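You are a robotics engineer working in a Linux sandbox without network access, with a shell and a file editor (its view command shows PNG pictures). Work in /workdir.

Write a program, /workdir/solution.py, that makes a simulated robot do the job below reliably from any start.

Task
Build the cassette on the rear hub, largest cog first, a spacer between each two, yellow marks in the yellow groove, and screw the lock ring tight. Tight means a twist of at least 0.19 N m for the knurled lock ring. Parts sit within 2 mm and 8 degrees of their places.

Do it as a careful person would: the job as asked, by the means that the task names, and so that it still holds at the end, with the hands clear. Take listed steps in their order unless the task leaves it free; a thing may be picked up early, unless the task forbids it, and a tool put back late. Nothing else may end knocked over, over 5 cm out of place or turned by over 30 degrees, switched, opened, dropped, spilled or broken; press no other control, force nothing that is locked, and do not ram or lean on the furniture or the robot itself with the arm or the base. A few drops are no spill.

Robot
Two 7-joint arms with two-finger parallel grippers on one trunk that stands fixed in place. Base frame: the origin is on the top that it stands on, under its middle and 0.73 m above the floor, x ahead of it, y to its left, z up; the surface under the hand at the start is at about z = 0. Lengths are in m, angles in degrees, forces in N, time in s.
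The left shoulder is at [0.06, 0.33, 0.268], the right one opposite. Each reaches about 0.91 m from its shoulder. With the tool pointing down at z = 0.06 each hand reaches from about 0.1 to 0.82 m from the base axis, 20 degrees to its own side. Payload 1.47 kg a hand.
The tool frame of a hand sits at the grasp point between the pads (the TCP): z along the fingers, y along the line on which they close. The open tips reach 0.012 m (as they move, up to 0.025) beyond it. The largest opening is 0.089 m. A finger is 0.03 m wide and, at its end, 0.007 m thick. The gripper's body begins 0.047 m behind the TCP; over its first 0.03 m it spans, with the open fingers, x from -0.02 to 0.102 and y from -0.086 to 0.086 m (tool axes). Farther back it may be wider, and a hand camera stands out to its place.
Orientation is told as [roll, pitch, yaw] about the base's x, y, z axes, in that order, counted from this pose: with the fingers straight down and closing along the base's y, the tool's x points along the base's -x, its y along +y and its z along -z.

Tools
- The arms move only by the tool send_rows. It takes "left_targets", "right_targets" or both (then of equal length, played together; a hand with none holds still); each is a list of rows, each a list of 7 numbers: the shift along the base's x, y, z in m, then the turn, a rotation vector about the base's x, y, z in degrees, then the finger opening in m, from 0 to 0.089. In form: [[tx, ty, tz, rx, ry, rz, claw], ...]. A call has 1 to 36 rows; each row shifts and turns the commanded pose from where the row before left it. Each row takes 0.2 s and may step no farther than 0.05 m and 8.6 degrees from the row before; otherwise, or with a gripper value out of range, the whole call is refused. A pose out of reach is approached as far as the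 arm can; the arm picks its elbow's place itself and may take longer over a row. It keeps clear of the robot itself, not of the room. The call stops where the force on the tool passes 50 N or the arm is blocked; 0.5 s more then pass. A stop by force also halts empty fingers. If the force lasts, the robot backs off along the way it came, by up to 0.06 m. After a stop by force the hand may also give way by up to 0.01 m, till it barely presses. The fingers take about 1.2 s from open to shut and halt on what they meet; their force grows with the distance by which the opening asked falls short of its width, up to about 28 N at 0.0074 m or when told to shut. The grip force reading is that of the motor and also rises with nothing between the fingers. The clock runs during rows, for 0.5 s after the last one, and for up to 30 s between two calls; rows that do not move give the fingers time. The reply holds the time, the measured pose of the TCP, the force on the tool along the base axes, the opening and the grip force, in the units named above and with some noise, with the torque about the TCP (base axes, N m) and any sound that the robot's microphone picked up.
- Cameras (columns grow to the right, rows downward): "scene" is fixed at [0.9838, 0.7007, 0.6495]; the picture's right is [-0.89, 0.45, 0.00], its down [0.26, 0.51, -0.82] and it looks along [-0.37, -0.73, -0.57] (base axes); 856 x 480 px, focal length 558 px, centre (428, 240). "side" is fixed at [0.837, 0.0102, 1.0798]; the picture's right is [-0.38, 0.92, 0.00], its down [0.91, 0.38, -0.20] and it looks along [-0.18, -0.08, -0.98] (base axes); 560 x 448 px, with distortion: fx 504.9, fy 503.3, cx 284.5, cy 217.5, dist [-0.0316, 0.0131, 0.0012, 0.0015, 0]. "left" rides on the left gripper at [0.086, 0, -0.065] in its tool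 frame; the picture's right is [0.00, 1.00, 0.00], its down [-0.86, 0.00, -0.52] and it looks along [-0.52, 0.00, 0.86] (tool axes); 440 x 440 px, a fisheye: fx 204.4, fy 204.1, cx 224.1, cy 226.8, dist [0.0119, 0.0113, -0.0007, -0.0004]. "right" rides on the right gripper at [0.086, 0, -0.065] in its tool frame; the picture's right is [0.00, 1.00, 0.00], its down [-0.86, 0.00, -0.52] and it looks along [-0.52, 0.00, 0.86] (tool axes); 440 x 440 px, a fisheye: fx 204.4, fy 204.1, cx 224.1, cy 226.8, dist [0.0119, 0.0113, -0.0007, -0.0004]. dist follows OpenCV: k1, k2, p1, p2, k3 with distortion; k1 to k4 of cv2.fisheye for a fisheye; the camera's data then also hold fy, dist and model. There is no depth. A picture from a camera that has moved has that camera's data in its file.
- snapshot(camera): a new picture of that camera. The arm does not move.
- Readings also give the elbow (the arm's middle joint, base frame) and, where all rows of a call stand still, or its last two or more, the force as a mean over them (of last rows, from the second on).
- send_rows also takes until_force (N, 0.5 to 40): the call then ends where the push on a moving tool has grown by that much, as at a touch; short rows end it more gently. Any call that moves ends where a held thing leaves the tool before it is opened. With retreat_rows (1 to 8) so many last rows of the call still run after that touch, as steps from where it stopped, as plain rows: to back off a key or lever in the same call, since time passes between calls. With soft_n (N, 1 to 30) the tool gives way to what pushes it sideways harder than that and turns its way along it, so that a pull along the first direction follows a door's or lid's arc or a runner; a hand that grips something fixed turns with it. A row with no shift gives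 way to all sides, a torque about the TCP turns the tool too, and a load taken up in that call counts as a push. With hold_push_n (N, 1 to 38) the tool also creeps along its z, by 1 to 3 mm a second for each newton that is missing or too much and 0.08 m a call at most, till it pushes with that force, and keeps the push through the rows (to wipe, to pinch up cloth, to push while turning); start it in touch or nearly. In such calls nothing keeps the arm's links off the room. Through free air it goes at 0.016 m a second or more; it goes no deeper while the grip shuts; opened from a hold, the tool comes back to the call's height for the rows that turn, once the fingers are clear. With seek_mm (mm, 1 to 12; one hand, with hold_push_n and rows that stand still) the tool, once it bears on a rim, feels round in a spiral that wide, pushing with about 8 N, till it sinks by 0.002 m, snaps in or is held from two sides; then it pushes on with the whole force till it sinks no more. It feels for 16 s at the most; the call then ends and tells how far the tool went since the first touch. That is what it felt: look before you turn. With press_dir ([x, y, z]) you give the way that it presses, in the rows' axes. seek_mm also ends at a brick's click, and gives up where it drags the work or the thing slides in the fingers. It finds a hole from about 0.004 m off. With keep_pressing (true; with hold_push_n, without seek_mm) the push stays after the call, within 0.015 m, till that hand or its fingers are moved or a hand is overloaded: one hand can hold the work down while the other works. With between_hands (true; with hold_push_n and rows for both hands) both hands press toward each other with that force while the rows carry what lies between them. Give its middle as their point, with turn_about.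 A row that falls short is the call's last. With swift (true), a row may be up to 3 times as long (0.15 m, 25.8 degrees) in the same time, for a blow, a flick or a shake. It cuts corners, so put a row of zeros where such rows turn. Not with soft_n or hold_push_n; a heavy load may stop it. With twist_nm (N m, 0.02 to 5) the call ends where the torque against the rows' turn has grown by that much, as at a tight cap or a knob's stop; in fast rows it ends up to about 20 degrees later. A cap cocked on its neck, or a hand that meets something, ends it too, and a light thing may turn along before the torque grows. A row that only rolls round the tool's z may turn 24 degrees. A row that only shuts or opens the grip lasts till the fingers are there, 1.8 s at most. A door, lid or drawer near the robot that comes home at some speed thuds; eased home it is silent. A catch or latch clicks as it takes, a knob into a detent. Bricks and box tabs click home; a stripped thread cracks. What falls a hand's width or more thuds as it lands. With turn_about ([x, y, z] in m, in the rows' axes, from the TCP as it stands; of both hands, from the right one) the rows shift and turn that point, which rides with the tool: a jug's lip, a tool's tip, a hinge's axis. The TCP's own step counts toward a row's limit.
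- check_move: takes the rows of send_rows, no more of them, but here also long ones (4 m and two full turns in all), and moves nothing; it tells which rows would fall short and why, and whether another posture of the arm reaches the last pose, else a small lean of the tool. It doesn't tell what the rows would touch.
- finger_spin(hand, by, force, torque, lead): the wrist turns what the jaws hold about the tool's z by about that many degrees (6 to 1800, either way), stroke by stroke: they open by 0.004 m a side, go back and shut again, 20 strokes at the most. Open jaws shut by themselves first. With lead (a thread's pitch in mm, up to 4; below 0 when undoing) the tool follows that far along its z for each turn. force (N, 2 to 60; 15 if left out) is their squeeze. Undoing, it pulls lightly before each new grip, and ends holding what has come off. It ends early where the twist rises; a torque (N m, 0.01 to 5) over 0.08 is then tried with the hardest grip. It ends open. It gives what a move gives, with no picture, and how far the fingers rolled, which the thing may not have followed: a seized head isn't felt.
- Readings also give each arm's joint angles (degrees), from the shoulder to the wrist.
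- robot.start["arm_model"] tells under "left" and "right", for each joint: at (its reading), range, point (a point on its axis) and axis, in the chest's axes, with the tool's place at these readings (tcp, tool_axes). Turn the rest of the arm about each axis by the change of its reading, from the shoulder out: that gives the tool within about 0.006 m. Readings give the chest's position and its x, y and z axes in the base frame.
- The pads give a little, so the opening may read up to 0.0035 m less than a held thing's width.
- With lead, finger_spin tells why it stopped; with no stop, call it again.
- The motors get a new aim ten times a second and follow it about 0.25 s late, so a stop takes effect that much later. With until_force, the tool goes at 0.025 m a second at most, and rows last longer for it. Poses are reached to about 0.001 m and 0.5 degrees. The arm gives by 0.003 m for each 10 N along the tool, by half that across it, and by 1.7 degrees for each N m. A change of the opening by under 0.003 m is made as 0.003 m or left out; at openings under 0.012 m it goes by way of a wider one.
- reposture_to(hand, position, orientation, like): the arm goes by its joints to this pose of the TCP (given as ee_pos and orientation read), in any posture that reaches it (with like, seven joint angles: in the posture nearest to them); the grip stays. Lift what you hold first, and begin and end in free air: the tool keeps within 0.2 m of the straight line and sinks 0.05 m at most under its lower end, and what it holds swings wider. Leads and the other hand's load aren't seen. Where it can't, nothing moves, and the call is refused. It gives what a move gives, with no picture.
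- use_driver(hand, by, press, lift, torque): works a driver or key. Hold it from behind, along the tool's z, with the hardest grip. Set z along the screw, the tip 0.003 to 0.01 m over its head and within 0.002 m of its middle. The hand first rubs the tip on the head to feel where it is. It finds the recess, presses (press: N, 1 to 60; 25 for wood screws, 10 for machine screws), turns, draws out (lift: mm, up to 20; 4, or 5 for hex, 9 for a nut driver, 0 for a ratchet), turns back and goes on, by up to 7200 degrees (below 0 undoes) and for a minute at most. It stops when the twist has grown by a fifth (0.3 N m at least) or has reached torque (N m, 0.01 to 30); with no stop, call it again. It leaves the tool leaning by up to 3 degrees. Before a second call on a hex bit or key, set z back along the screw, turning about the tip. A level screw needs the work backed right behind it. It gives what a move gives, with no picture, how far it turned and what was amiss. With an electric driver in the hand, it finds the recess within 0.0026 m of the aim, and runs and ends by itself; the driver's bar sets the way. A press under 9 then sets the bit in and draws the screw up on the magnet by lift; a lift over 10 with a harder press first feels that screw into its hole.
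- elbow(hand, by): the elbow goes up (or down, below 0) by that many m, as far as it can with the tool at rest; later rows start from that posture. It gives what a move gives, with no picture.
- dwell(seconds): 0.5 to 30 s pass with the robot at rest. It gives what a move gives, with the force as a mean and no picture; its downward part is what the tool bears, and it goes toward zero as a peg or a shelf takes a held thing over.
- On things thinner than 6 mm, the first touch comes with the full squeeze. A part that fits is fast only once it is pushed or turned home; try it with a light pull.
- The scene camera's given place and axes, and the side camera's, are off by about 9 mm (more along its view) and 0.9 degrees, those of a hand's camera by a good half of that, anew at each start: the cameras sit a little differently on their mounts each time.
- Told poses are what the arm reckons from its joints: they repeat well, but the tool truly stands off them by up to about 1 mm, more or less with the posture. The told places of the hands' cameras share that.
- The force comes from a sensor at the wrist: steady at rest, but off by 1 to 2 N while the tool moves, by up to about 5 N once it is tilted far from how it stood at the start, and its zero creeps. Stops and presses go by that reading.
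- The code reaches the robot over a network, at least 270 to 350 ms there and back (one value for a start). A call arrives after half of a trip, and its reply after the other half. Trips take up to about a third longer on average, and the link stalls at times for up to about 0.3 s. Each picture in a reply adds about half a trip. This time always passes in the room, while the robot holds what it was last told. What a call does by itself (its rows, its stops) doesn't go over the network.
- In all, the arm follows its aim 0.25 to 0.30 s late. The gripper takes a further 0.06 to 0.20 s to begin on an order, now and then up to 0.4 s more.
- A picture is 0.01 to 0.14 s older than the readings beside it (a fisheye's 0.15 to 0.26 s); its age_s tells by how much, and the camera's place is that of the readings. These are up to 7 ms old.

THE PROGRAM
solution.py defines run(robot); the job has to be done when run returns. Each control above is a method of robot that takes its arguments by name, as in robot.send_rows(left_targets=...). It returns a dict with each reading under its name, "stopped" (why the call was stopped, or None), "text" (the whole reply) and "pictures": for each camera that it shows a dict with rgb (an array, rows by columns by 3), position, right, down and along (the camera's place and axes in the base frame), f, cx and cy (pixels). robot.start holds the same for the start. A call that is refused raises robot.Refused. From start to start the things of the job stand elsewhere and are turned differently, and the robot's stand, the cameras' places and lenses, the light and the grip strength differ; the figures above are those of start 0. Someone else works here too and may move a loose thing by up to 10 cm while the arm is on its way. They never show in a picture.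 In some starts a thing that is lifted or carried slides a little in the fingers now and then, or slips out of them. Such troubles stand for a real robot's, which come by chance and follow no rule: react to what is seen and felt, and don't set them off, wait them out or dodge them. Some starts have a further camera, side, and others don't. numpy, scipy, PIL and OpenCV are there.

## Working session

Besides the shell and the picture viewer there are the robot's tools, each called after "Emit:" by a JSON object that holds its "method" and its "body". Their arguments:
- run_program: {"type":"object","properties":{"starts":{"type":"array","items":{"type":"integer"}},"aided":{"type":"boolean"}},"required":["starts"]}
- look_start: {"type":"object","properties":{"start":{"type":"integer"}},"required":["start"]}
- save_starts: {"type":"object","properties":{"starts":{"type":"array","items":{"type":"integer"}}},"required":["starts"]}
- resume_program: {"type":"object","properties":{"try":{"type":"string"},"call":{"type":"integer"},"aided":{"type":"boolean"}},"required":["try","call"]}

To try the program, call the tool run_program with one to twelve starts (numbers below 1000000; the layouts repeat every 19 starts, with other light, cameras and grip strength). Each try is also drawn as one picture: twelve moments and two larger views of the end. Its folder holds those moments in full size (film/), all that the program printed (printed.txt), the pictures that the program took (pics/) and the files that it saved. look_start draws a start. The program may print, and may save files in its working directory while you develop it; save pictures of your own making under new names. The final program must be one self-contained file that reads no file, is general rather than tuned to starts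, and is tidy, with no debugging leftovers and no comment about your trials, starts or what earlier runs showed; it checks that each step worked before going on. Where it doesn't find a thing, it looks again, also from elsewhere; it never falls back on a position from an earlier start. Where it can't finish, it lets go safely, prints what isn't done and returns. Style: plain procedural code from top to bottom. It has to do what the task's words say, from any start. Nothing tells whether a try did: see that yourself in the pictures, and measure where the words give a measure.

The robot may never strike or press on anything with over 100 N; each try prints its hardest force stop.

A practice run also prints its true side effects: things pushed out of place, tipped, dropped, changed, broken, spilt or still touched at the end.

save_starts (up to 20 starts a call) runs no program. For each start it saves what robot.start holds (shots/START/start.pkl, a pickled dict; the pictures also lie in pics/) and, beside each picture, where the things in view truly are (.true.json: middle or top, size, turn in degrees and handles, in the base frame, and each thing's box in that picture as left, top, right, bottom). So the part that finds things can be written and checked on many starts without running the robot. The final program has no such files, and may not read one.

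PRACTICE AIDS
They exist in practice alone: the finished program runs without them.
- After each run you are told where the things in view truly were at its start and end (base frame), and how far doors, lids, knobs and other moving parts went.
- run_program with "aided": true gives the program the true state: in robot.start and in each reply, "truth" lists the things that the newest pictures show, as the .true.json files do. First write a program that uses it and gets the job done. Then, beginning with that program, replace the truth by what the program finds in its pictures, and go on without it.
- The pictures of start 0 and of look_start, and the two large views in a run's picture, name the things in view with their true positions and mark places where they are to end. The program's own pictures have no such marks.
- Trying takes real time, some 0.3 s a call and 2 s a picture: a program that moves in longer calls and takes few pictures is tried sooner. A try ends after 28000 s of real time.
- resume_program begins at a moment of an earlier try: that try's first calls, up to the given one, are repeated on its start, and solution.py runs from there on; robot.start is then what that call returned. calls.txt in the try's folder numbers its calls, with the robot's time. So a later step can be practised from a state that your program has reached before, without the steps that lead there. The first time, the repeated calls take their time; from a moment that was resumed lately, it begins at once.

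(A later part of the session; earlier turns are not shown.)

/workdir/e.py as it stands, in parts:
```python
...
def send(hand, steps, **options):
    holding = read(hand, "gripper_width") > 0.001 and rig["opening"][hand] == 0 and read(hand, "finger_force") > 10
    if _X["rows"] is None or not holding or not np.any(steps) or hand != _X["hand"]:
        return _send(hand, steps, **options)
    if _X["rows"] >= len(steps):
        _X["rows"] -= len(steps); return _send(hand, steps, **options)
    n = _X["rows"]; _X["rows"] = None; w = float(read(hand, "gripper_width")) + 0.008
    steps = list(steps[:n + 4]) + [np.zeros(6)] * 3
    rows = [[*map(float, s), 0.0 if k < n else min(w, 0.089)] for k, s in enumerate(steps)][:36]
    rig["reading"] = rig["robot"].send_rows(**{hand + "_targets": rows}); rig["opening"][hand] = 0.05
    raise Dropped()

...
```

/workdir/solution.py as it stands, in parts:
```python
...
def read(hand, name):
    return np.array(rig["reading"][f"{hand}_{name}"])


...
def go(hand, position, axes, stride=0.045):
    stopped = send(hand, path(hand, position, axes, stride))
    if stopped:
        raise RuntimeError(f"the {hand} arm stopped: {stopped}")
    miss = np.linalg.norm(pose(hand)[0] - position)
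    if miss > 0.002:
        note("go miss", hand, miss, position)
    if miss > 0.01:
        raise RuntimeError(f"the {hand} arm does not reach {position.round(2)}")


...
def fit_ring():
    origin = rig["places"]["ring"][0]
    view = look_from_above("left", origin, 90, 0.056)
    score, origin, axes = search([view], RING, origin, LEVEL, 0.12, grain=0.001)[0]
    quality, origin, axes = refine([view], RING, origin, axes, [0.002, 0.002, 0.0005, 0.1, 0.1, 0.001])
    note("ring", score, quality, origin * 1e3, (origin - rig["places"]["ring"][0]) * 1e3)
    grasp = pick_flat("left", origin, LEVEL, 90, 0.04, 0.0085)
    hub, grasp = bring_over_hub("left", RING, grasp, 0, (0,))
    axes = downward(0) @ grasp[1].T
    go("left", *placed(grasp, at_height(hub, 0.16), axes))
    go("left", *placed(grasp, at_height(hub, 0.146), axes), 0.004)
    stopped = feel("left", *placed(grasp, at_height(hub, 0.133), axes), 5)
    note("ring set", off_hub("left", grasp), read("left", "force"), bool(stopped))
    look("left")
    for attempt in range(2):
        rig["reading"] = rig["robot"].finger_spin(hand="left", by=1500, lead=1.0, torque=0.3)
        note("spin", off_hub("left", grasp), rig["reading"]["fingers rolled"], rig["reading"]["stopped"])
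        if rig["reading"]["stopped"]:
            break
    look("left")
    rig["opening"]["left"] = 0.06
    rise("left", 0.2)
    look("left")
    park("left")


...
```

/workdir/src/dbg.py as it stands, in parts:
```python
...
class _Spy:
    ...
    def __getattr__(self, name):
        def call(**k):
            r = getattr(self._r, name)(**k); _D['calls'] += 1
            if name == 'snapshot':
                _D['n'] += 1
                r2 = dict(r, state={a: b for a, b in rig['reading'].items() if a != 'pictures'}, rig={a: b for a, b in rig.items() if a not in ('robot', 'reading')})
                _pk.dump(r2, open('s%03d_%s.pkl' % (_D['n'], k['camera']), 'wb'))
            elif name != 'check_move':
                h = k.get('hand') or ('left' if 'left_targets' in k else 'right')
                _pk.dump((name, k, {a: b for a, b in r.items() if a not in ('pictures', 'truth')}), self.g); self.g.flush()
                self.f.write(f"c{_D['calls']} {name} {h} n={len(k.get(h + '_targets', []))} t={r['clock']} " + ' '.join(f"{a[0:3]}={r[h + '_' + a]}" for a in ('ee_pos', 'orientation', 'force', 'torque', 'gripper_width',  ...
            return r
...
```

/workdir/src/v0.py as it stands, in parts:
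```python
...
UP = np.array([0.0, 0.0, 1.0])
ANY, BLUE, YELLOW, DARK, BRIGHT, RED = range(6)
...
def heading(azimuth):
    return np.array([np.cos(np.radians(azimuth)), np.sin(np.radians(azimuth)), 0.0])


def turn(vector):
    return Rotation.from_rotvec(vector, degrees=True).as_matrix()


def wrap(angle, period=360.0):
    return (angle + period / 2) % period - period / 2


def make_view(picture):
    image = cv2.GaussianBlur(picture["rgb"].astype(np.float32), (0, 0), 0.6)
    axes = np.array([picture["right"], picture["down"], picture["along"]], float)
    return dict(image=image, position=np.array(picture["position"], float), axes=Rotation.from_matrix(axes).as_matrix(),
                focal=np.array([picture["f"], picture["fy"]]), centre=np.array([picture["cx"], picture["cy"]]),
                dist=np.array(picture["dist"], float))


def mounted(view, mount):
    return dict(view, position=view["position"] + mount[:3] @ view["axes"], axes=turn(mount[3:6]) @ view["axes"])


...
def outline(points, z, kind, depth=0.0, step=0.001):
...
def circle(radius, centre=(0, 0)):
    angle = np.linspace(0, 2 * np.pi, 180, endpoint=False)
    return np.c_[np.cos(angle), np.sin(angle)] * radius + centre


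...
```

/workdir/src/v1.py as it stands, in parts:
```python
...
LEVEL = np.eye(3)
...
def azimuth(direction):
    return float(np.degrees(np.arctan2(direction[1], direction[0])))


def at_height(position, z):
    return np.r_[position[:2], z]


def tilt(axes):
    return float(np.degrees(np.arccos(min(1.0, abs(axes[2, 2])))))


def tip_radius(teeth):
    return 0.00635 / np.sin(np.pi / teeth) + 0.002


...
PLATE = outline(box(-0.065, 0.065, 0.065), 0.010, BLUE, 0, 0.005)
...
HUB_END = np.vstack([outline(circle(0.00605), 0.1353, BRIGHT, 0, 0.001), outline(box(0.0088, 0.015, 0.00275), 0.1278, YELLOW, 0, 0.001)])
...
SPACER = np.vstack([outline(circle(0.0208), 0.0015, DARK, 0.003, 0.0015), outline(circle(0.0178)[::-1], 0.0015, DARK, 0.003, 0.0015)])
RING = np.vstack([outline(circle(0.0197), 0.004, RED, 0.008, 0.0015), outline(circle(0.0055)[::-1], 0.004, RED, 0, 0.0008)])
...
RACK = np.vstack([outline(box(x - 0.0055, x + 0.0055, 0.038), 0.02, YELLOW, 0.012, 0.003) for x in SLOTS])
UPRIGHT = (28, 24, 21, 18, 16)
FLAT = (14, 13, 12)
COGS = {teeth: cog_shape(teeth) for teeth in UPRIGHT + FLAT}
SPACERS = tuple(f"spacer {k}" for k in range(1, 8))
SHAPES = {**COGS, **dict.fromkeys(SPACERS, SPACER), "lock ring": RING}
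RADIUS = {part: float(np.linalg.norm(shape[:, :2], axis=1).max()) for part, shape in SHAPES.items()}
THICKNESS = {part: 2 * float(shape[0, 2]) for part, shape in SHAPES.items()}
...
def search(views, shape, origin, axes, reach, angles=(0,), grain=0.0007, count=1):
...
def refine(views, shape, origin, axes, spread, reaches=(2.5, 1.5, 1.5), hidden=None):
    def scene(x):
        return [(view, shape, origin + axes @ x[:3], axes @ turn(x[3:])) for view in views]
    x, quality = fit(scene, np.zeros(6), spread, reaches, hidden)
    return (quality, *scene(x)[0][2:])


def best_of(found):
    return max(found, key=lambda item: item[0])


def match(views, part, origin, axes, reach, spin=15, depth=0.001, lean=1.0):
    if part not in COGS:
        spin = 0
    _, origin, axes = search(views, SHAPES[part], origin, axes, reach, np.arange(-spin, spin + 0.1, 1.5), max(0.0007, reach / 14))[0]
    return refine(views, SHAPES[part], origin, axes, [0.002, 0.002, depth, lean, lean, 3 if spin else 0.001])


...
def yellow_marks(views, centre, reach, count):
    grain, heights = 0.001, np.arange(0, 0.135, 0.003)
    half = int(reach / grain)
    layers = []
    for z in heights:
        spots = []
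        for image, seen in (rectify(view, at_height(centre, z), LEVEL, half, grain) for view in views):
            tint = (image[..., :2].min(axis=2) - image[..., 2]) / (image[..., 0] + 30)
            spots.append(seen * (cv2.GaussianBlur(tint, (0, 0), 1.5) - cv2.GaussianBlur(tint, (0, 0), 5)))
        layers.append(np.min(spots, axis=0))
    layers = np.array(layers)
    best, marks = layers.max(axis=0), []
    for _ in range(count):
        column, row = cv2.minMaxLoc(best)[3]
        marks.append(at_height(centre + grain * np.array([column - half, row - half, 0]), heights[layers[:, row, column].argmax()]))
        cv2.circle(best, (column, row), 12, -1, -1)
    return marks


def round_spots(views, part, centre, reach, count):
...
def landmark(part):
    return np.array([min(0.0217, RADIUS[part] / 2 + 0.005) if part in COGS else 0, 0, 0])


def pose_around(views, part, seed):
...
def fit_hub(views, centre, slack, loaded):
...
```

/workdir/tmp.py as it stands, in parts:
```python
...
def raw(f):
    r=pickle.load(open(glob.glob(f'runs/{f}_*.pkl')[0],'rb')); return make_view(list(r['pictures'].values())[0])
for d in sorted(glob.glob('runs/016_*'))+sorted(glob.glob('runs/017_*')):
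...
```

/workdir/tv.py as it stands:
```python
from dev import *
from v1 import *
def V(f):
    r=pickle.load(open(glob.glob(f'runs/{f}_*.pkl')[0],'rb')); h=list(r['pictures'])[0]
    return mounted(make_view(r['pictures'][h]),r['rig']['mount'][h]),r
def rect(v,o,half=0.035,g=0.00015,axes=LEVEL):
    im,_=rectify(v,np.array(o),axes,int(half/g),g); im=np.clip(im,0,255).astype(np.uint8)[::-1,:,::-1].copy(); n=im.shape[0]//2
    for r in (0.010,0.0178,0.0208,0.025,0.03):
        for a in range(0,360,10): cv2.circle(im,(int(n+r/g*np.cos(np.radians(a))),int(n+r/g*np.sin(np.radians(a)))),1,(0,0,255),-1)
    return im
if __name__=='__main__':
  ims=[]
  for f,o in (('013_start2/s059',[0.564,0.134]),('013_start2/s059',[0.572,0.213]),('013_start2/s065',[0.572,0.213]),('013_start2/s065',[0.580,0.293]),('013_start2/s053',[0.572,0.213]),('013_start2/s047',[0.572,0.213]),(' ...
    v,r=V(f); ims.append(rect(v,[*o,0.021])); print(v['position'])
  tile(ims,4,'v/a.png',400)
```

```bash
cd /workdir && sed -i 's/- cv2.GaussianBlur(tint, (0, 0), 5)))/- 0.7 * cv2.GaussianBlur(tint, (0, 0), 5)))/' src/v1.py && python3 t.py c && cat > src/m.py <<'E'
from v1 import *
SIDE = {"left": 1, "right": -1}
OTHER = {"left": "right", "right": "left"}
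TOOL_DOWN = np.diag([-1.0, 1.0, -1.0])
POSTURE = [-20, 8, 15, 100, 0, 73, 0]
ARM_LENGTH = 0.637
CAMERA_OUT = 0.086
OPENINGS = [0, 0.02, 0.04, 0.05, 0.06, 0.07, 0.089]
FINGER_REACH = [0.0247, 0.0253, 0.0243, 0.0232, 0.0213, 0.0188, 0.0125]
WIDEST_RIM = 0.08
TRAVEL = 0.18
TRAY_TOP, PEG_REST, HUB_SHOULDER, HUB_TOP = 0.009, 0.021, 0.0922, 0.128
ORDER = [part for pair in zip(COGS, (*SPACERS, "lock ring")) for part in pair]
SEAT = {part: HUB_SHOULDER + 0.0047 * (k // 2) + 0.0018 * (k % 2) for k, part in enumerate(ORDER[:-1])} | {"lock ring": HUB_TOP}
rig = {}


def note(*words):
    pass


def frame(x, z):
    return np.column_stack([x, np.cross(z, x), z])


def downward(camera_side):
    return frame(heading(camera_side), -UP)


def inward(hand):
    return -90 * SIDE[hand]


def finger_reach(opening):
    return float(np.interp(opening, OPENINGS, FINGER_REACH))


def shoulder(hand):
    return np.array([0.06, 0.33 * SIDE[hand], 0.268])


def stretch(hand, position, pointing=-UP):
    span = position - 0.247 * pointing - shoulder(hand)
    along = span @ pointing
    return np.hypot(along, np.linalg.norm(span - along * pointing) - 0.076)


def within_reach(hand, position):
    while stretch(hand, position) > ARM_LENGTH:
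        position = position - 0.005 * heading(azimuth(position - shoulder(hand)))
    return position


def read(hand, name):
    return np.array(rig["reading"][f"{hand}_{name}"])


def pose(hand):
    turned = Rotation.from_euler("xyz", read(hand, "orientation"), degrees=True).as_matrix()
    return read(hand, "ee_pos") + rig["offset"][hand], turned @ TOOL_DOWN


def holding(hand):
    return rig["opening"][hand] == 0 and read(hand, "gripper_width") > 0.0008 and read(hand, "finger_force") > 5


def send(hand, steps, **options):
    for first in range(0, len(steps), 36):
        rows = [[*map(float, step), rig["opening"][hand]] for step in steps[first:first + 36]]
        rig["reading"] = rig["robot"].send_rows(**{hand + "_targets": rows}, **options)
        if rig["reading"]["stopped"]:
            break
    return rig["reading"]["stopped"]


def swing_and_twist(axes):
    hinge = np.cross(-UP, axes[:, 2])
    sine = np.linalg.norm(hinge)
    swing = hinge / max(sine, 1e-9) * np.degrees(np.arctan2(sine, -axes[2, 2]))
    return np.r_[swing, azimuth(turn(-swing) @ axes[:, 0])]


def path(hand, position, axes, stride):
    here, now = pose(hand)
    start, end = swing_and_twist(now), swing_and_twist(axes)
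    wrist = read(hand, "joint angles")[6]
    twist = wrap(end[3] - start[3])
    end[3] = start[3] + (twist if abs(twist) < 20 else SIDE[hand] * (wrap(wrist + SIDE[hand] * twist) - wrist))
    angle = np.linalg.norm(end[:3] - start[:3]) + abs(end[3] - start[3])
    count = int(max(1, np.ceil(np.linalg.norm(position - here) / stride), np.ceil(angle / 8.4)))
    turns = [turn(v[:3]) @ downward(v[3]) for v in np.linspace(start, end, count + 1)]
    return [np.r_[(position - here) / count, Rotation.from_matrix(b @ a.T).as_rotvec(degrees=True)] for a, b in zip(turns, turns[1:])]


def move(hand, position, axes, stride, **options):
    start, loaded = pose(hand)[0], holding(hand)
    stopped = send(hand, path(hand, position, axes, stride), **options)
    if loaded and not holding(hand):
        rig["lost near"] = (start + pose(hand)[0]) / 2
        raise RuntimeError(f"the part slipped out of the {hand} hand")
    return stopped


def go(hand, position, axes, stride=0.045):
    for _ in range(2):
        stopped = move(hand, position, axes, stride)
        if stopped:
            raise RuntimeError(f"the {hand} arm was stopped ({stopped})")
        here, now = pose(hand)
        if np.linalg.norm(here - position) < 0.004 and Rotation.from_matrix(now @ axes.T).magnitude() < 0.03:
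            return
        note("go miss", hand, (here - position) * 1e3, np.degrees(Rotation.from_matrix(now @ axes.T).magnitude()), position, stretch(hand, position, axes[:, 2]))
    if np.linalg.norm(here - position) > 0.015:
        raise RuntimeError(f"the {hand} arm does not reach {position.round(2)}")


def feel(hand, position, axes, force, stride=0.004):
    return move(hand, position, axes, stride, until_force=force)


def grip(hand, opening):
    rig["opening"][hand] = float(opening)
    send(hand, [np.zeros(6)])
    return float(read(hand, "gripper_width"))


def look(hand):
    view = make_view(rig["robot"].snapshot(camera=hand)["pictures"][hand])
    view["position"] += rig["offset"][hand]
    return mounted(view, rig["mount"][hand])


def rise(hand, z):
    position, axes = pose(hand)
    if position[2] < z - 0.005:
        go(hand, within_reach(hand, at_height(position, z)) if axes[2, 2] < -0.9 else at_height(position, z), axes)


def settle(hand, position):
    rig["reading"] = rig["robot"].reposture_to(hand=hand, position=list(position), orientation=[0, 0, 180], like=POSTURE)


def park(hand):
    position = np.array([0.56, 0.40 * SIDE[hand], 0.28])
    if np.linalg.norm(pose(hand)[0] - position) > 0.01:
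        rise(hand, 0.22)
        go(hand, position, downward(0))
        if np.abs(read(hand, "joint angles") - POSTURE).max() > 25:
            settle(hand, position)


def hover(hand, position, side):
    park(OTHER[hand])
    rise(hand, TRAVEL)
    go(hand, within_reach(hand, position), downward(side))


def look_from(hand, position, side):
    hover(hand, position, side)
    return look(hand)


def placed(grasp, origin, axes):
    return origin + axes @ grasp[0], axes @ grasp[1]


def held(hand, origin, axes):
    position, tool = pose(hand)
    return axes.T @ (position - origin), axes.T @ tool


def carried(hand, grasp):
    position, tool = pose(hand)
    axes = tool @ grasp[1].T
    return position - axes @ grasp[0], axes


def seat_axes():
    return turn(rig["groove"] * UP)


def overview(hand):
    return look_from(hand, np.array([0.58, 0.25 * SIDE[hand], 0.28]), 0)


def survey_hub(hand, slack):
    for attempt in range(5):
        first = overview(hand) if attempt % 2 == 0 else look_from(hand, np.array([0.6, 0.05 * SIDE[hand], 0.28]), 0)
        _, centre, _ = search([first], PLATE, np.array([0.55, 0.05, 0]), LEVEL, 0.3, range(0, 90, 6), 0.003)[0]
        views = [look_from(hand, np.maximum(centre + offset, [0.35, -1, 0]), side)
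                 for offset, side in (([-0.07, 0, 0.24], 0), ([0, 0, TRAVEL], 0), ([0, 0, TRAVEL], 90), ([0, 0, TRAVEL], -90))]
        quality, mount, centre, groove = fit_hub(views + [first], centre, slack, bool(rig["fitted"]))
        note("hub survey", hand, quality, mount * [1e3, 1e3, 1e3, 1, 1, 1], centre * 1e3, groove)
        if quality > 0.25:
            return mount, centre, groove
    raise RuntimeError("the hub is not found")


def calibrate():
    for _ in range(3):
        rig["mount"] = dict.fromkeys(SIDE, np.zeros(6))
        left_mount, rig["hub"], rig["groove"] = survey_hub("left", 1)
        right_mount, centre, groove = survey_hub("right", 1)
        if np.linalg.norm(centre - rig["hub"]) < 0.006 and abs(wrap(groove - rig["groove"])) < 2:
            rig["mount"] = {"left": left_mount, "right": right_mount}
            rig["offset"]["right"] = rig["hub"] - centre
            return
    raise RuntimeError("the two hands do not agree on where the hub is")


def refind_hub(hand):
    _, rig["hub"], rig["groove"] = survey_hub(hand, 0.001)


def see_hub(view):
    _, centre, axes = search([view], HUB_END, rig["hub"], seat_axes(), 0.003, grain=0.0005)[0]
    quality, centre, _ = refine([view], HUB_END, centre, axes, [0.001, 0.001, 1e-5, 0.001, 0.001, 0.01])
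    note("hub", quality, (centre - rig["hub"]) * 1e3)
    return centre if quality > 0.5 else None


def look_at_hub(hand, side):
    for _ in range(3):
        view = look_from(hand, at_height(rig["hub"] - CAMERA_OUT * heading(side), TRAVEL), side)
        hub = see_hub(view)
        if hub is not None:
            return view, hub
        refind_hub(OTHER[hand] if holding(hand) else hand)
    raise RuntimeError("the end of the hub is not seen")


def survey_rack():
    _, centre, axes = search([overview("right")], RACK, np.array([0.55, -0.25, 0]), LEVEL, 0.2, range(-60, 60, 4), 0.0025)[0]
    views = [look_from("right", np.maximum(centre + axes @ [along, -0.04, TRAVEL], [0.42, -1, 0]), azimuth(axes[:, 1])) for along in (0.11, 0, -0.11)]
    _, centre, axes = search(views[1:2], RACK, centre, axes, 0.025, range(-6, 7, 2), 0.0015)[0]

    def behind_cogs(eye, points):
        along = (points - centre) @ axes[:, 0]
        eye_along = (eye - centre) @ axes[:, 0] - along + wrap(along, 0.052)
        return (wrap(along, 0.052) * eye_along < 0) & (np.abs(eye_along) > 0.012)
    _, centre, axes = refine(views, RACK, centre, axes, [0.003, 0.003, 0.0001, 0.01, 0.01, 2], (4, 3, 2, 1.5), behind_cogs)
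    face = frame(axes[:, 1], axes[:, 0])
    slots = [centre + 0.052 * k * axes[:, 0] for k in range(-3, 4)]
    oblique = [[view for view in views if abs((view["position"] - slot) @ axes[:, 0]) > 0.06] or views for slot in slots]
    found = [[search(seen, COGS[teeth], at_height(slot, tip_radius(teeth) + 0.0075), face, 0.005, range(0, 360, 2), 0.001)[0]
              for teeth in UPRIGHT] for slot, seen in zip(slots, oblique)]
    for slot, size in zip(*linear_sum_assignment([[-score for score, _, _ in row] for row in found])):
        rig["places"][UPRIGHT[size]] = refine(oblique[slot], COGS[UPRIGHT[size]], *found[slot][size][1:], [0.002, 0.002, 0.002, 0.5, 1, 3])[1:]
        rig["fixtures"].append(patch(at_height(slots[slot], 0.02), axes, 0.0055, 0.038))


def survey_pegs():
    view = look_from("right", np.array([0.5, -0.13, 0.2]), 0)
    bore = np.vstack([outline(circle(0.0172), 0.001, ANY, 0, 0.002), outline(circle(0.0145), 0.001, YELLOW, 0, 0.002)])
    spots = search([view], bore, np.array([0.55, -0.2, PEG_REST + 0.001]), LEVEL, 0.22, grain=0.0015, count=6)
    found = [[search([view], COGS[teeth], spot, LEVEL, 0.004, range(0, 360, 4), 0.001)[0] for teeth in FLAT] for _, spot, _ in spots]
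    for spot, size in zip(*linear_sum_assignment([[-score for score, _, _ in row] for row in found])):
        rig["places"][FLAT[size]] = found[spot][size][1:]
    view = overview("left")
    found = search([view], SPACER, np.array([0.55, 0.28, PEG_REST + 0.0015]), LEVEL, 0.25, grain=0.0015, count=len(SPACERS))
    rig["places"].update(zip(SPACERS, sorted(((origin, axes) for _, origin, axes in found), key=lambda place: place[0][1])))
    rig["places"]["lock ring"] = search([view], RING, np.array([0.55, 0.28, TRAY_TOP + 0.004]), LEVEL, 0.25, grain=0.0015)[0][1:]
    for origin, _ in map(rig["places"].get, FLAT + SPACERS):
        rig["fixtures"] += [disc(at_height(origin, PEG_REST + 0.003), 0.014), disc(at_height(origin, PEG_REST), 0.018)]


def inspect(spot):
    hand = "left" if spot[1] > rig["hub"][1] - 0.03 else "right"
    middle = np.array([max(spot[0], 0.46), spot[1] + 0.05 * SIDE[hand], TRAVEL])
    rig["opening"][hand] = 0.07
    return [look_from(hand, middle + [along, 0, 0], inward(hand)) for along in (-0.08, 0.08)]


def belongs_to_another(part, point):
    return any(np.linalg.norm(origin + axes @ landmark(other) - point) < 0.012 for other, (origin, axes) in rig["places"].items() if other != part)


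def recognise(views, part, spot):
    seeds = yellow_marks(views, spot, 0.09, 8) if part in COGS else round_spots(views, part, spot, 0.08, 6)
    for seed in [seed for seed in seeds if not belongs_to_another(part, seed)][:4]:
        quality, origin, axes = pose_around(views, part, seed)
        note("  seed", part, seed * 1e3, quality, origin * 1e3, tilt(axes))
        in_stack = np.linalg.norm((origin - rig["hub"])[:2]) < 0.004 and origin[2] < SEAT[part] - 0.002
        if quality > (0.36 if part in COGS else 0.5) and not in_stack and not belongs_to_another(part, origin + axes @ landmark(part)):
            rivals = [teeth for teeth in COGS if part in COGS and teeth != part]
            if all(match(views, teeth, origin, axes, 0.002, 3, 0.003, 3)[0] < quality for teeth in rivals):
                return origin, axes
    return None


def find(part):
    origin, axes = rig["places"][part]
    views = inspect(origin)
    quality, *place = match(views, part, origin, axes, 0.01, 15, 0.002, 2)
    note("find", part, quality, (place[0] - origin) * 1e3, tilt(place[1]))
    if quality > (0.5 if part in COGS else 0.7) or part in UPRIGHT and tilt(axes) > 85 and quality > 0.3:
        return place
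    start = origin if rig["lost near"] is None else rig["lost near"]
    grid = [np.array([x, y, 0]) for x in (0.42, 0.55, 0.68) for y in np.arange(-0.52, 0.53, 0.13)]
    for spot in [origin, start, *sorted(grid, key=lambda spot: np.linalg.norm((spot - start)[:2]))][1 if start is origin else 0:]:
        place = recognise(views if spot is origin else inspect(spot), part, spot)
        if place:
            return place
    raise LookupError("it is nowhere to be seen")


def patch(origin, axes, half_x, half_y, step=0.003):
    x, y = np.meshgrid(*(np.linspace(-half, half, int(2 * half / step) + 2) for half in (half_x, half_y)))
    return origin + x.reshape(-1, 1) * axes[:, 0] + y.reshape(-1, 1) * axes[:, 1]


def disc(origin, radius, axes=LEVEL):
    points = patch(origin, axes, radius, radius)
    return points[np.linalg.norm(points - origin, axis=1) <= radius]


def obstacles(part):
    hub = rig["hub"]
    tiers = [(0.03, z) for z in np.arange(0.02, 0.091, 0.01)] + [(0.0175, 0.11), (0.0175, HUB_TOP), (0.006, 0.136)]
    tiers += [(RADIUS[other], SEAT[other] + THICKNESS[other]) for other in rig["fitted"]]
    return np.vstack([*rig["fixtures"], patch(at_height(hub, 0.01), seat_axes(), 0.065, 0.065), *(disc(at_height(hub, z), radius) for radius, z in tiers),
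                      *(origin + SHAPES[other][:, :3] @ axes.T for other, (origin, axes) in rig["places"].items() if other != part)])


def headroom(points, position, tool, width, opening):
    x, y, z = ((points - position) @ tool).T
    y, tips, rooms = np.abs(y), finger_reach(width), []
    for margin in (0.0005, 0.004):
        for x0, x1, y0, y1, front in ((-0.015, 0.015, width / 2, opening / 2 + 0.007, tips), (-0.018, 0.018, width / 2, opening / 2 + 0.03, tips - 0.03),
                                      (-0.02, 0.102, 0, 0.086, -0.047), (-0.05, 0.11, 0, 0.086, -0.077)):
            under = (x > x0 - margin) & (x < x1 + margin) & (y > y0 - margin) & (y < y1 + margin)
            rooms.append(np.min(z[under] - front, initial=0.002))
    return 0.8 * min(rooms[:4]) + 0.2 * min(rooms[4:])


def choose_grip(part, origin, axes, options, width, opening):
    floor = np.clip(origin[2] - RADIUS[part] * np.sin(np.radians(tilt(axes))) - THICKNESS[part] / 2, 0, TRAY_TOP)
    points = np.vstack([obstacles(part), patch(at_height(origin, floor), LEVEL, 0.15, 0.15, 0.004)])
    points = points[np.linalg.norm(points - origin, axis=1) < 0.25]
    ranked = []
    for hand, grasp, drawback in options:
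        position, tool = placed(grasp, origin, axes)
        if max(stretch(hand, position - back * tool[:, 2], tool[:, 2]) for back in (0, 0.05)) < ARM_LENGTH:
            tried = sum(np.linalg.norm(position - before) < 0.015 and abs(tool[:, 1] @ closing) > 0.9 for before, closing in rig["tried"])
            ranked.append((headroom(points, position, tool, width, opening) - drawback - 0.003 * tried, hand, grasp))
    if not ranked or best_of(ranked)[0] < -0.045:
        raise RuntimeError("neither hand can get at it")
    score, hand, grasp = best_of(ranked)
    position, tool = placed(grasp, origin, axes)
    rig["tried"].append((position, tool[:, 1]))
    note("grip", hand, score * 1e3, azimuth(tool[:, 0]), tilt(tool))
    return hand, grasp


def approach(hand, position, tool, opening):
    park(OTHER[hand])
    rise(hand, TRAVEL)
    rig["opening"][hand] = opening
    before = position - 0.05 * tool[:, 2]
    above = at_height(before, max(before[2], TRAVEL + 0.01))
    go(hand, within_reach(hand, above) if tool[2, 2] < -0.9 else above, tool)
    if feel(hand, before, tool, 10) if rig["mishaps"] else go(hand, before, tool):
        raise RuntimeError("the hand met something on its way to the part")


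def close_on(hand, position, tool, width):
    stopped = feel(hand, position, tool, 6)
    short = (position - pose(hand)[0]) @ tool[:, 2]
    if short > (0.003 if width > 0.01 else 0.008):
        raise RuntimeError("the fingers met something beside the part")
    got = grip(hand, 0)
    note("closed", hand, short * 1e3, bool(stopped), got, read(hand, "force"))
    if abs(got - width) > 0.005 or not holding(hand):
        grip(hand, min(width + 0.02, 0.089))
        raise RuntimeError("the fingers did not get the part")


def lift(hand, clearance):
    position, tool = pose(hand)
    if feel(hand, position + 0.025 * UP, tool, 15):
        raise RuntimeError("the part is stuck")
    rise(hand, TRAVEL + clearance)


def face_grip(teeth, angle, camera_side):
    depth = max(0.0215, tip_radius(teeth) - 0.022)
    return heading(angle) * (depth + finger_reach(0)), frame(heading(angle + 90 * camera_side), -heading(angle))


def taking_grip(teeth, grasp):
    giver, sense = azimuth(grasp[0]), -np.sign(np.cross(grasp[0], grasp[1][:, 0])[2])
    apart = np.clip(sense * wrap(95 - rig["groove"] - giver), 102, 115)
    return face_grip(teeth, giver + sense * apart, sense)


def approach_side(grasp):
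    return wrap(rig["groove"] + azimuth(grasp[0]))


def pick_by_faces(teeth, origin, axes):
    top, options = azimuth(axes.T @ UP), []
    for lean in range(-40, 41, 4):
        for grasp in (face_grip(teeth, top + lean, camera_side) for camera_side in (1, -1)):
            astray = abs(wrap(approach_side(taking_grip(teeth, grasp)) - 95))
            options.append(("right", grasp, 0.00002 * abs(lean) + 0.00005 * min(astray, 20) + 0.006 * (astray > 16)))
            options.append(("left", grasp, 0.00002 * abs(lean) + 0.01))
    hand, grasp = choose_grip(teeth, origin, axes, options, 0.002, 0.022)
    position, tool = placed(grasp, origin, axes)
    approach(hand, position, tool, 0.022)
    close_on(hand, position, tool, 0.002)
    grasp = held(hand, origin, axes)
    lift(hand, 0.1)
    return hand, grasp


def overhang(part):
    return -0.001 if part == "lock ring" else 0.003


def can_fit(hand, part, grasp):
    tool = seat_axes() @ grasp[1] if part in COGS else downward(inward(hand))
    if 2 * RADIUS[part] > WIDEST_RIM:
        return hand == "right" and abs(wrap(approach_side(grasp) - 95)) > 100 and tool[:, 0] @ heading(95) < 0.3
    return max(stretch(hand, at_height(rig["hub"] - back * tool[:, 0], z)) for back, z in ((0, 0.17), (0.06, TRAVEL))) < ARM_LENGTH


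def pick_from_above(part, origin, axes):
    if axes[2, 2] < 0:
        axes = axes @ np.diag([1, -1, -1])
    by_rim = 2 * RADIUS[part] <= WIDEST_RIM
    width = 2 * RADIUS[part] if by_rim else RADIUS[part] - 0.008
    opening = min(width + (0.014 if by_rim else 0.009), 0.089)
    height = finger_reach(width) - THICKNESS[part] / 2 - overhang(part)
    options = []
    for angle in (np.arange(part) + 0.5) * 360 / part if part in COGS else range(0, 180, 10):
        for camera_side in (90, -90):
            grasp = heading(angle) * (RADIUS[part] - width / 2) + height * UP, downward(angle + camera_side)
            for hand in SIDE:
                sides = [azimuth(turned @ grasp[1][:, 0]) for turned in ([axes, seat_axes()] if part in COGS else [axes])]
                awkward = sum(abs(wrap(side - inward(hand) / 2)) ** 2 for side in sides) / 180 ** 2
                options.append((hand, grasp, 0.001 * awkward + 0.002 * stretch(hand, origin) + 0.003 * (not can_fit(hand, part, grasp))))
    hand, grasp = choose_grip(part, origin, axes, options, width, opening)
    approach(hand, *placed(grasp, origin, axes), opening)
    quality, seen, seen_axes = match([look(hand)], part, origin, axes, 0.005, 3, 0.0003, 0.1)
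    note("before grip", quality, (seen - origin) * 1e3)
    if quality < 0.25:
        raise RuntimeError("the part is no longer there")
    close_on(hand, *placed(grasp, seen, axes), width)
    grasp = held(hand, seen, seen_axes)
    lift(hand, 0.01)
    return hand, grasp


def set_down(hand, part):
    rise(hand, TRAVEL + 0.06)
    points = obstacles(part)[::3, :2]
    ranked = []
    for spot in patch(np.array([rig["home"][0] - 0.02, 0, 0]), LEVEL, 0.08, 0.5, 0.02):
        takers = ["right"] if 2 * RADIUS[part] > WIDEST_RIM else [h for h in SIDE if stretch(h, at_height(rig["hub"], 0.17)) < ARM_LENGTH]
        if all(any(stretch(h, at_height(spot, 0.1)) < ARM_LENGTH - 0.01 for h in hands) for hands in ([hand], takers or SIDE)):
            room = np.linalg.norm(points - spot[:2], axis=1).min() - RADIUS[part]
            ranked.append((min(room, 0.08) - 0.05 * np.linalg.norm((spot - pose(hand)[0])[:2]), spot))
    spot = best_of(ranked)[1]
    width = float(read(hand, "gripper_width"))
    tool = downward(azimuth(spot - rig["hub"]))
    hanging = 0.0 if width > 0.01 else 0.025 + RADIUS[part]
    if hanging:
        tool = downward(inward(hand)) @ turn([45 * SIDE[hand], 0, 0])
    position = spot - hanging * tool[:, 2] * [1, 1, 0]
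    note("set down", hand, spot, best_of(ranked)[0])
    park(OTHER[hand])
    go(hand, within_reach(hand, at_height(position, TRAVEL + 0.06)), tool)
    go(hand, at_height(position, 0.1 + hanging), tool)
    feel(hand, at_height(position, 0.015), tool, 4)
    rig["places"][part] = at_height(spot, THICKNESS[part] / 2), LEVEL
    grip(hand, min(width + (0.03 if hanging else 0.009), 0.089))
    withdraw(hand)


def withdraw(hand):
    position, tool = pose(hand)
    if position[2] < TRAVEL or tool[2, 2] > -0.9:
        feel(hand, position - 0.05 * tool[:, 2], tool, 20)
    rise(hand, TRAVEL)


def free_hands(part):
    if holding("left") and holding("right"):
        grip("right", float(read("right", "gripper_width")) + 0.01)
    for hand in sorted(SIDE, key=lambda hand: (holding(hand), hand == "left")):
        if holding(hand):
            set_down(hand, part)
        else:
            if rig["opening"][hand] == 0:
                grip(hand, min(float(read(hand, "gripper_width")) + 0.012, 0.089))
            withdraw(hand)
            park(hand)


def see_in_hand(view, hand, part, grasp):
    origin, axes = carried(hand, grasp)
    closing = pose(hand)[1][:, 1]
    quality, seen, seen_axes = match([view], part, origin, axes, 0.006, 15, 0.001, 2)
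    note("in hand", quality, pose(hand)[1].T @ (seen - origin) * 1e3, pose(hand)[1].T @ Rotation.from_matrix(seen_axes @ axes.T).as_rotvec(degrees=True))
    if quality < 0.4 or tilt(seen_axes) > 5:
        raise RuntimeError("the part does not sit straight in the fingers")
    return held(hand, seen, turn((azimuth(seen_axes[:, 0]) - azimuth(axes[:, 0])) * UP) @ axes)


def slide_on(hand, part, grasp, hub, axes, release, miss):
    def at(bottom):
        position, tool = placed(grasp, at_height(hub, bottom + THICKNESS[part] / 2), axes)
        return position + miss, tool

    def lower_to(bottom, force, stride):
        stopped = feel(hand, *at(bottom), force, stride)
        reached = carried(hand, grasp)[0][2] - THICKNESS[part] / 2
        note("lower", bottom * 1e3, reached * 1e3, bool(stopped), read(hand, "force"))
        return reached
    go(hand, *at(HUB_TOP + 0.02))
    go(hand, *at(HUB_TOP + 0.009), 0.004)
    if lower_to(max(release - 0.001, HUB_TOP - 0.008), 3, 0.0012) < max(HUB_TOP - 0.0035, release + 0.0007):
        if release > HUB_TOP - 0.007 or lower_to(release - 0.001, 6, 0.003) < release + 0.003:
            rig["places"][part] = at_height(rig["hub"], HUB_TOP), axes
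            return True
    if feel(hand, *at(HUB_TOP + 0.014), 20):
        raise RuntimeError("the part is stuck on the hub")
    return False


def fit_from_above(hand, part, grasp):
    for miss in (0, 0, 1, -1, 2, -2):
        side = azimuth(seat_axes() @ grasp[1][:, 0]) if part in COGS else inward(hand)
        view, hub = look_at_hub(hand, side)
        if not can_fit(hand, part, grasp):
            raise RuntimeError("the hub is out of this hand's reach")
        grasp = see_in_hand(view, hand, part, grasp)
        axes = seat_axes() if part in COGS else downward(side) @ grasp[1].T
        if part == "lock ring":
            if set_ring_on(hand, grasp, hub, axes, 0.001 * miss * heading(side)):
                return screw_ring(hand, hub)
        elif slide_on(hand, part, grasp, hub, axes, SEAT[part] + (0 if part in COGS else overhang(part)), 0.001 * miss * heading(side)):
            grip(hand, min(float(read(hand, "gripper_width")) + 0.01, 0.089))
            return rise(hand, TRAVEL)
    raise RuntimeError("the part does not go on the hub")


def set_ring_on(hand, grasp, hub, axes, miss):
    go(hand, *placed(grasp, at_height(hub + miss, 0.16), axes))
    go(hand, *placed(grasp, at_height(hub + miss, 0.146), axes), 0.004)
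    stopped = feel(hand, *placed(grasp, at_height(hub + miss, 0.132), axes), 4, 0.0012)
    note("ring set", carried(hand, grasp)[0][2] * 1e3, bool(stopped), read(hand, "force"))
    if carried(hand, grasp)[0][2] < 0.1375:
        rig["places"]["lock ring"] = at_height(rig["hub"], 0.136), LEVEL
        return True
    go(hand, *placed(grasp, at_height(hub, 0.15), axes), 0.004)
    return False


def screw_ring(hand, hub):
    rolled = 0
    while rolled < 3000:
        rig["reading"] = rig["robot"].finger_spin(hand=hand, by=600, lead=1.0, torque=0.3)
        rig["opening"][hand] = 0.05
        rolled += max(abs(rig["reading"]["fingers rolled"]), 30)
        note("spin", rolled, (pose(hand)[0] - hub) * 1e3, rig["reading"]["stopped"])
        if rig["reading"]["stopped"]:
            break
        position, tool = pose(hand)
        go(hand, at_height(hub, position[2]), tool)
    rig["tight"] = "torque asked for" in (rig["reading"]["stopped"] or "") and rolled > 600
    if not rig["tight"]:
        rig["reading"] = rig["robot"].finger_spin(hand=hand, by=-min(rolled + 360, 1800), lead=-1.0)
    grip(hand, 0.055)
    rise(hand, TRAVEL)


def hand_over(teeth, grasp, left_grasp, left_tool):
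    meeting = at_height(within_reach("right", at_height(rig["hub"], 0.29)), 0.22)
    side = approach_side(left_grasp)
    go("left", meeting + 0.14 * heading(side), left_tool)
    rig["opening"]["left"] = 0.026
    if abs(grasp[1][2, 2]) < 0.5:
        shown = downward(side - 90)
        go("right", meeting + shown @ grasp[1].T @ grasp[0], shown)
        origin, axes = carried("right", grasp)
        quality, seen, seen_axes = match([look("left")], teeth, origin, axes, 0.022, 36, 0.001, 0.5)
        slid, spun = axes.T @ (seen - origin) * [1, 1, 0], azimuth(axes.T @ seen_axes[:, 0])
        note("shown", quality, slid * 1e3, spun)
        if quality < 0.35:
            raise RuntimeError("the cog is not seen in the right hand")
        grasp = held("right", origin + axes @ slid, axes @ turn(spun * UP))
    go("right", *placed(grasp, meeting, left_tool @ left_grasp[1].T))
    origin, axes = carried("right", grasp)
    position, tool = placed(left_grasp, origin, axes)
    go("left", position - 0.04 * tool[:, 2], tool)
    close_on("left", position, tool, 0.002)
    left_grasp = held("left", origin, axes)
    width = float(read("right", "gripper_width"))
    grip("right", width + (0.009 if width > 0.01 else 0.028))
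    position, tool = pose("right")
    go("right", position - 0.05 * tool[:, 2], tool, 0.02)
    go("right", within_reach("right", at_height(meeting - 0.136 * heading(side), 0.33)), downward(side))
    go("left", *placed(left_grasp, meeting, seat_axes()))
    return left_grasp


def see_over_hub(teeth, grasp):
    for _ in range(3):
        side = approach_side(grasp)
        station = within_reach("right", at_height(rig["hub"] - CAMERA_OUT * heading(side), 0.165))
        if pose("left")[0][2] > TRAVEL:
            go("left", *placed(grasp, at_height(rig["hub"], 0.22), seat_axes()))
        if feel("left", *placed(grasp, at_height(rig["hub"], 0.144), seat_axes()), 10):
            raise RuntimeError("the left hand met something on its way to the hub")
        go("right", station, downward(side))
        view = look("right")
        hub = see_hub(view)
        if hub is not None:
            origin, axes = carried("left", grasp)
            quality, seen, seen_axes = match([view], teeth, origin, axes, 0.016, 24, 0.002, 0.5)
            note("over", quality, (seen - origin) * 1e3, Rotation.from_matrix(seen_axes @ axes.T).as_rotvec(degrees=True))
            if quality < 0.35:
                raise RuntimeError("the cog is not seen in the left hand")
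            spin = azimuth(seen_axes[:, 0]) - azimuth(axes[:, 0])
            return held("left", at_height(rig["hub"] + seen - hub, origin[2]), turn(spin * UP) @ axes)
        park("right")
        refind_hub("right")
        go("right", within_reach("right", at_height(rig["hub"] - 0.136 * heading(side), 0.33)), downward(side))
    raise RuntimeError("the end of the hub is not seen")


def fit_from_side(teeth, grasp):
    release = SEAT[teeth] + (0.009 if rig["fitted"] else 0.001)
    for miss in ((0, 0), (0, 0), (1, 0), (-1, 0), (0, 1), (0, -1)):
        grasp = see_over_hub(teeth, grasp)
        if slide_on("left", teeth, grasp, rig["hub"], seat_axes(), release, 0.0007 * np.r_[miss, 0]):
            position, tool = pose("left")
            rig["opening"]["left"] = 0.012
            go("left", position + 0.005 * UP, tool, 0.002)
            feel("left", position + 0.005 * UP - 0.035 * tool[:, 2], tool, 10)
            go("left", position + 0.03 * UP - 0.08 * tool[:, 2], tool)
            return
    raise RuntimeError("the cog does not go on the hub")


def press_home(part, origin, axes):
    hand = min(SIDE, key=lambda hand: stretch(hand, origin))
    opening = 0.038
    spin = wrap(rig["groove"] - azimuth(axes[:, 0])) if part in COGS else 0
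    side = inward(hand) / 2 + wrap(azimuth(axes[:, 2]) + 90 - inward(hand) / 2 + 90 * (rig["mishaps"] % 2), 180)
    rig["opening"][hand] = opening
    for angle in np.linspace(0, spin, int(abs(spin) / 120) + 2)[1:2]:
        hover(hand, at_height(origin, TRAVEL), side - angle / 2)
        seat = SEAT[part] + THICKNESS[part] + finger_reach(opening)
        feel(hand, at_height(origin, seat), downward(side - angle / 2), 5, 0.002)
        go(hand, at_height(rig["hub"], pose(hand)[0][2]), downward(side + angle / 2), 0.001)
        feel(hand, at_height(rig["hub"], seat - 0.002), downward(side + angle / 2), 12, 0.002)
        note("pressed", (pose(hand)[0][2] - seat) * 1e3, read(hand, "force"))
    rise(hand, TRAVEL)


def is_seated(part):
    hand = min(SIDE, key=lambda hand: np.linalg.norm(pose(hand)[0] - at_height(rig["hub"] - CAMERA_OUT * heading(inward(hand)), TRAVEL)))
    view, hub = look_at_hub(hand, inward(hand)) if part != "lock ring" else (look_from(hand, at_height(rig["hub"], TRAVEL), inward(hand)), rig["hub"])
    place = at_height(hub, SEAT[part] + THICKNESS[part] / 2)
    quality, seen, axes = refine([view], SHAPES[part], place, seat_axes(), [0.0007, 0.0007, 0.003, 2, 2, 2], (4, 3, 2, 1.5))
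    spin = wrap(azimuth(axes[:, 0]) - rig["groove"]) if part in COGS else 0
    note("seated", part, quality, (seen - place) * 1e3, tilt(axes), spin)
    return quality > (0.5 if part in COGS else 0.35) and seen[2] - place[2] < 0.003 and tilt(axes) < 4 and abs(spin) < 4


def mount_part(part):
    origin, axes = rig["places"][part] = find(part)
    if part != "lock ring" and np.linalg.norm((origin - rig["hub"])[:2]) < 0.012 and origin[2] > HUB_SHOULDER and (tilt(axes) < 15 or part in UPRIGHT):
        return press_home(part, origin, axes)
    if part in COGS and tilt(axes) > 36:
        hand, grasp = pick_by_faces(part, origin, axes)
        left_grasp = taking_grip(part, grasp)
        if hand == "left" or part in FLAT or abs(wrap(approach_side(left_grasp) - 95)) > 18:
            return set_down(hand, part)
        return fit_from_side(part, hand_over(part, grasp, left_grasp, frame(-UP, -heading(approach_side(left_grasp)))))
    hand, grasp = pick_from_above(part, origin, axes)
    if not can_fit(hand, part, grasp):
        return set_down(hand, part)
    if 2 * RADIUS[part] <= WIDEST_RIM:
        return fit_from_above(hand, part, grasp)
    hover(hand, at_height(pose(hand)[0], 0.26), azimuth(seat_axes() @ grasp[1][:, 0]))
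    grasp = see_in_hand(look(hand), hand, part, grasp)
    left_grasp = face_grip(part, 95 - rig["groove"], 1)
    return fit_from_side(part, hand_over(part, grasp, left_grasp, seat_axes() @ left_grasp[1]))


def fit_part(part):
    rig.update({"tried": [], "mishaps": 0, "lost near": None})
    for attempt in range(12):
        try:
            if attempt:
                free_hands(part)
            if not (attempt and is_seated(part)):
                mount_part(part)
                if not is_seated(part):
                    raise RuntimeError("it is not in its place yet")
            rig["fitted"].append(part)
            del rig["places"][part]
            return
        except (RuntimeError, rig["robot"].Refused) as mishap:
            note("MISHAP", part, mishap)
            rig["mishaps"] += 1
    raise LookupError("it would not go into its place")


def prepare():
    for hand in SIDE:
        position, axes = pose(hand)
        go(hand, at_height(position + [0.03, 0, 0], max(position[2], 0.37)), axes)
        settle(hand, [0.58, 0.25 * SIDE[hand], 0.28])
    calibrate()
    rig["home"] = rig["hub"]
    board = at_height(rig["hub"], 0) - [max(0.09, rig["hub"][0] - 0.4), 0, 0]
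    slope = turn([0, 52, 0])
    rig["fixtures"].append(patch(board - 0.15 * slope[:, 0], slope, 0.15, 0.25, 0.01))
    survey_rack()
    survey_pegs()


def run(robot):
    rig.update(robot=robot, reading=robot.start, opening=dict.fromkeys(SIDE, 0.089), offset=dict.fromkeys(SIDE, np.zeros(3)),
               places={}, fixtures=[], fitted=[], tight=False)
    part = ORDER[0]
    try:
        prepare()
        for part in ORDER:
            fit_part(part)
    except (RuntimeError, LookupError, robot.Refused) as failure:
        print(f"Stopped at {part}: {failure}. Not fitted: {[part for part in ORDER if part not in rig['fitted']]}")
    free_hands(part)
E
python3 -c "import sys; sys.path.insert(0,'src'); import m; print(m.ORDER, m.SEAT, m.RADIUS)"
```

```text
0 21 12 0 18 | 0 33 28 0 20 | 0 35 24 0 17 | 10 19 21 0 22 | 10 23 24 0 20 | 11 21 24 0 19 | 11 31 14 1 21 | 12 21 28 1 25 | 12 25 21 0 23 | 12 37 12 2 16 | 13 21 16 0 20 | 15 19 16 0 23 | 15 23 28 5 30 | 16 21 24 2 25 | 16 26 16 0 21 | 16 35 12 0 14 | 16 40 12 0 33 | 16 44 16 0 20 | 2 19 16 0 21 | 2 21 12 4 18 | 2 25 24 0 21 | 2 27 14 0 20 | 2 35 24 1 23 | 2 37 14 1 19 | 3 19 16 0 23 | 3 24 21 0 21 | 3 26 14 2 20 | 5 20 18 0 23 | 5 26 21 1 25 | 6 19 21 0 20 | 6 21 12 1 20 | 6 25 18 0 22 | 6 37 28 1 20 | 6 39 24 1 18 | 7 19 24 0 17 | 7 23 28 0 19 | 7 36 12 0 38 | [28, 'spacer 1', 24, 'spacer 2', 21, 'spacer 3', 18, 'spacer 4', 16, 'spacer 5', 14, 'spacer 6', 13, 'spacer 7', 12, 'lock ring'] {28: 0.0922, 'spacer 1': 0.094, 24: 0.0969, 'spacer 2': 0.0987, 21: 0.10160000000000001, 'spacer 3': 0.1034, 18: 0.1063, 'spacer 4': 0.1081, 16: 0.111, 'spacer 5': 0.1128, 14: 0.1157, 'spacer 6': 0.1175, 13: 0.12040000000000001, 'spacer 7': 0.1222, 12: 0.1251, 'lock ring': 0.128} {28: 0.058284328016456076, 24: 0.05024923960468144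, 21: 0.04419061163688265, 18: 0.038126100828337506, 16: 0.034149026186317114, 14: 0.030117275289438424, 13: 0.028121883211247416, 12: 0.0261345159877423, 'spacer 1': 0.0208, 'spacer 2': 0.0208, 'spacer 3': 0.0208, 'spacer 4': 0.0208, 'spacer 5': 0.0208, 'spacer 6': 0.0208, 'spacer 7': 0.0208, 'lock ring': 0.0197}
```

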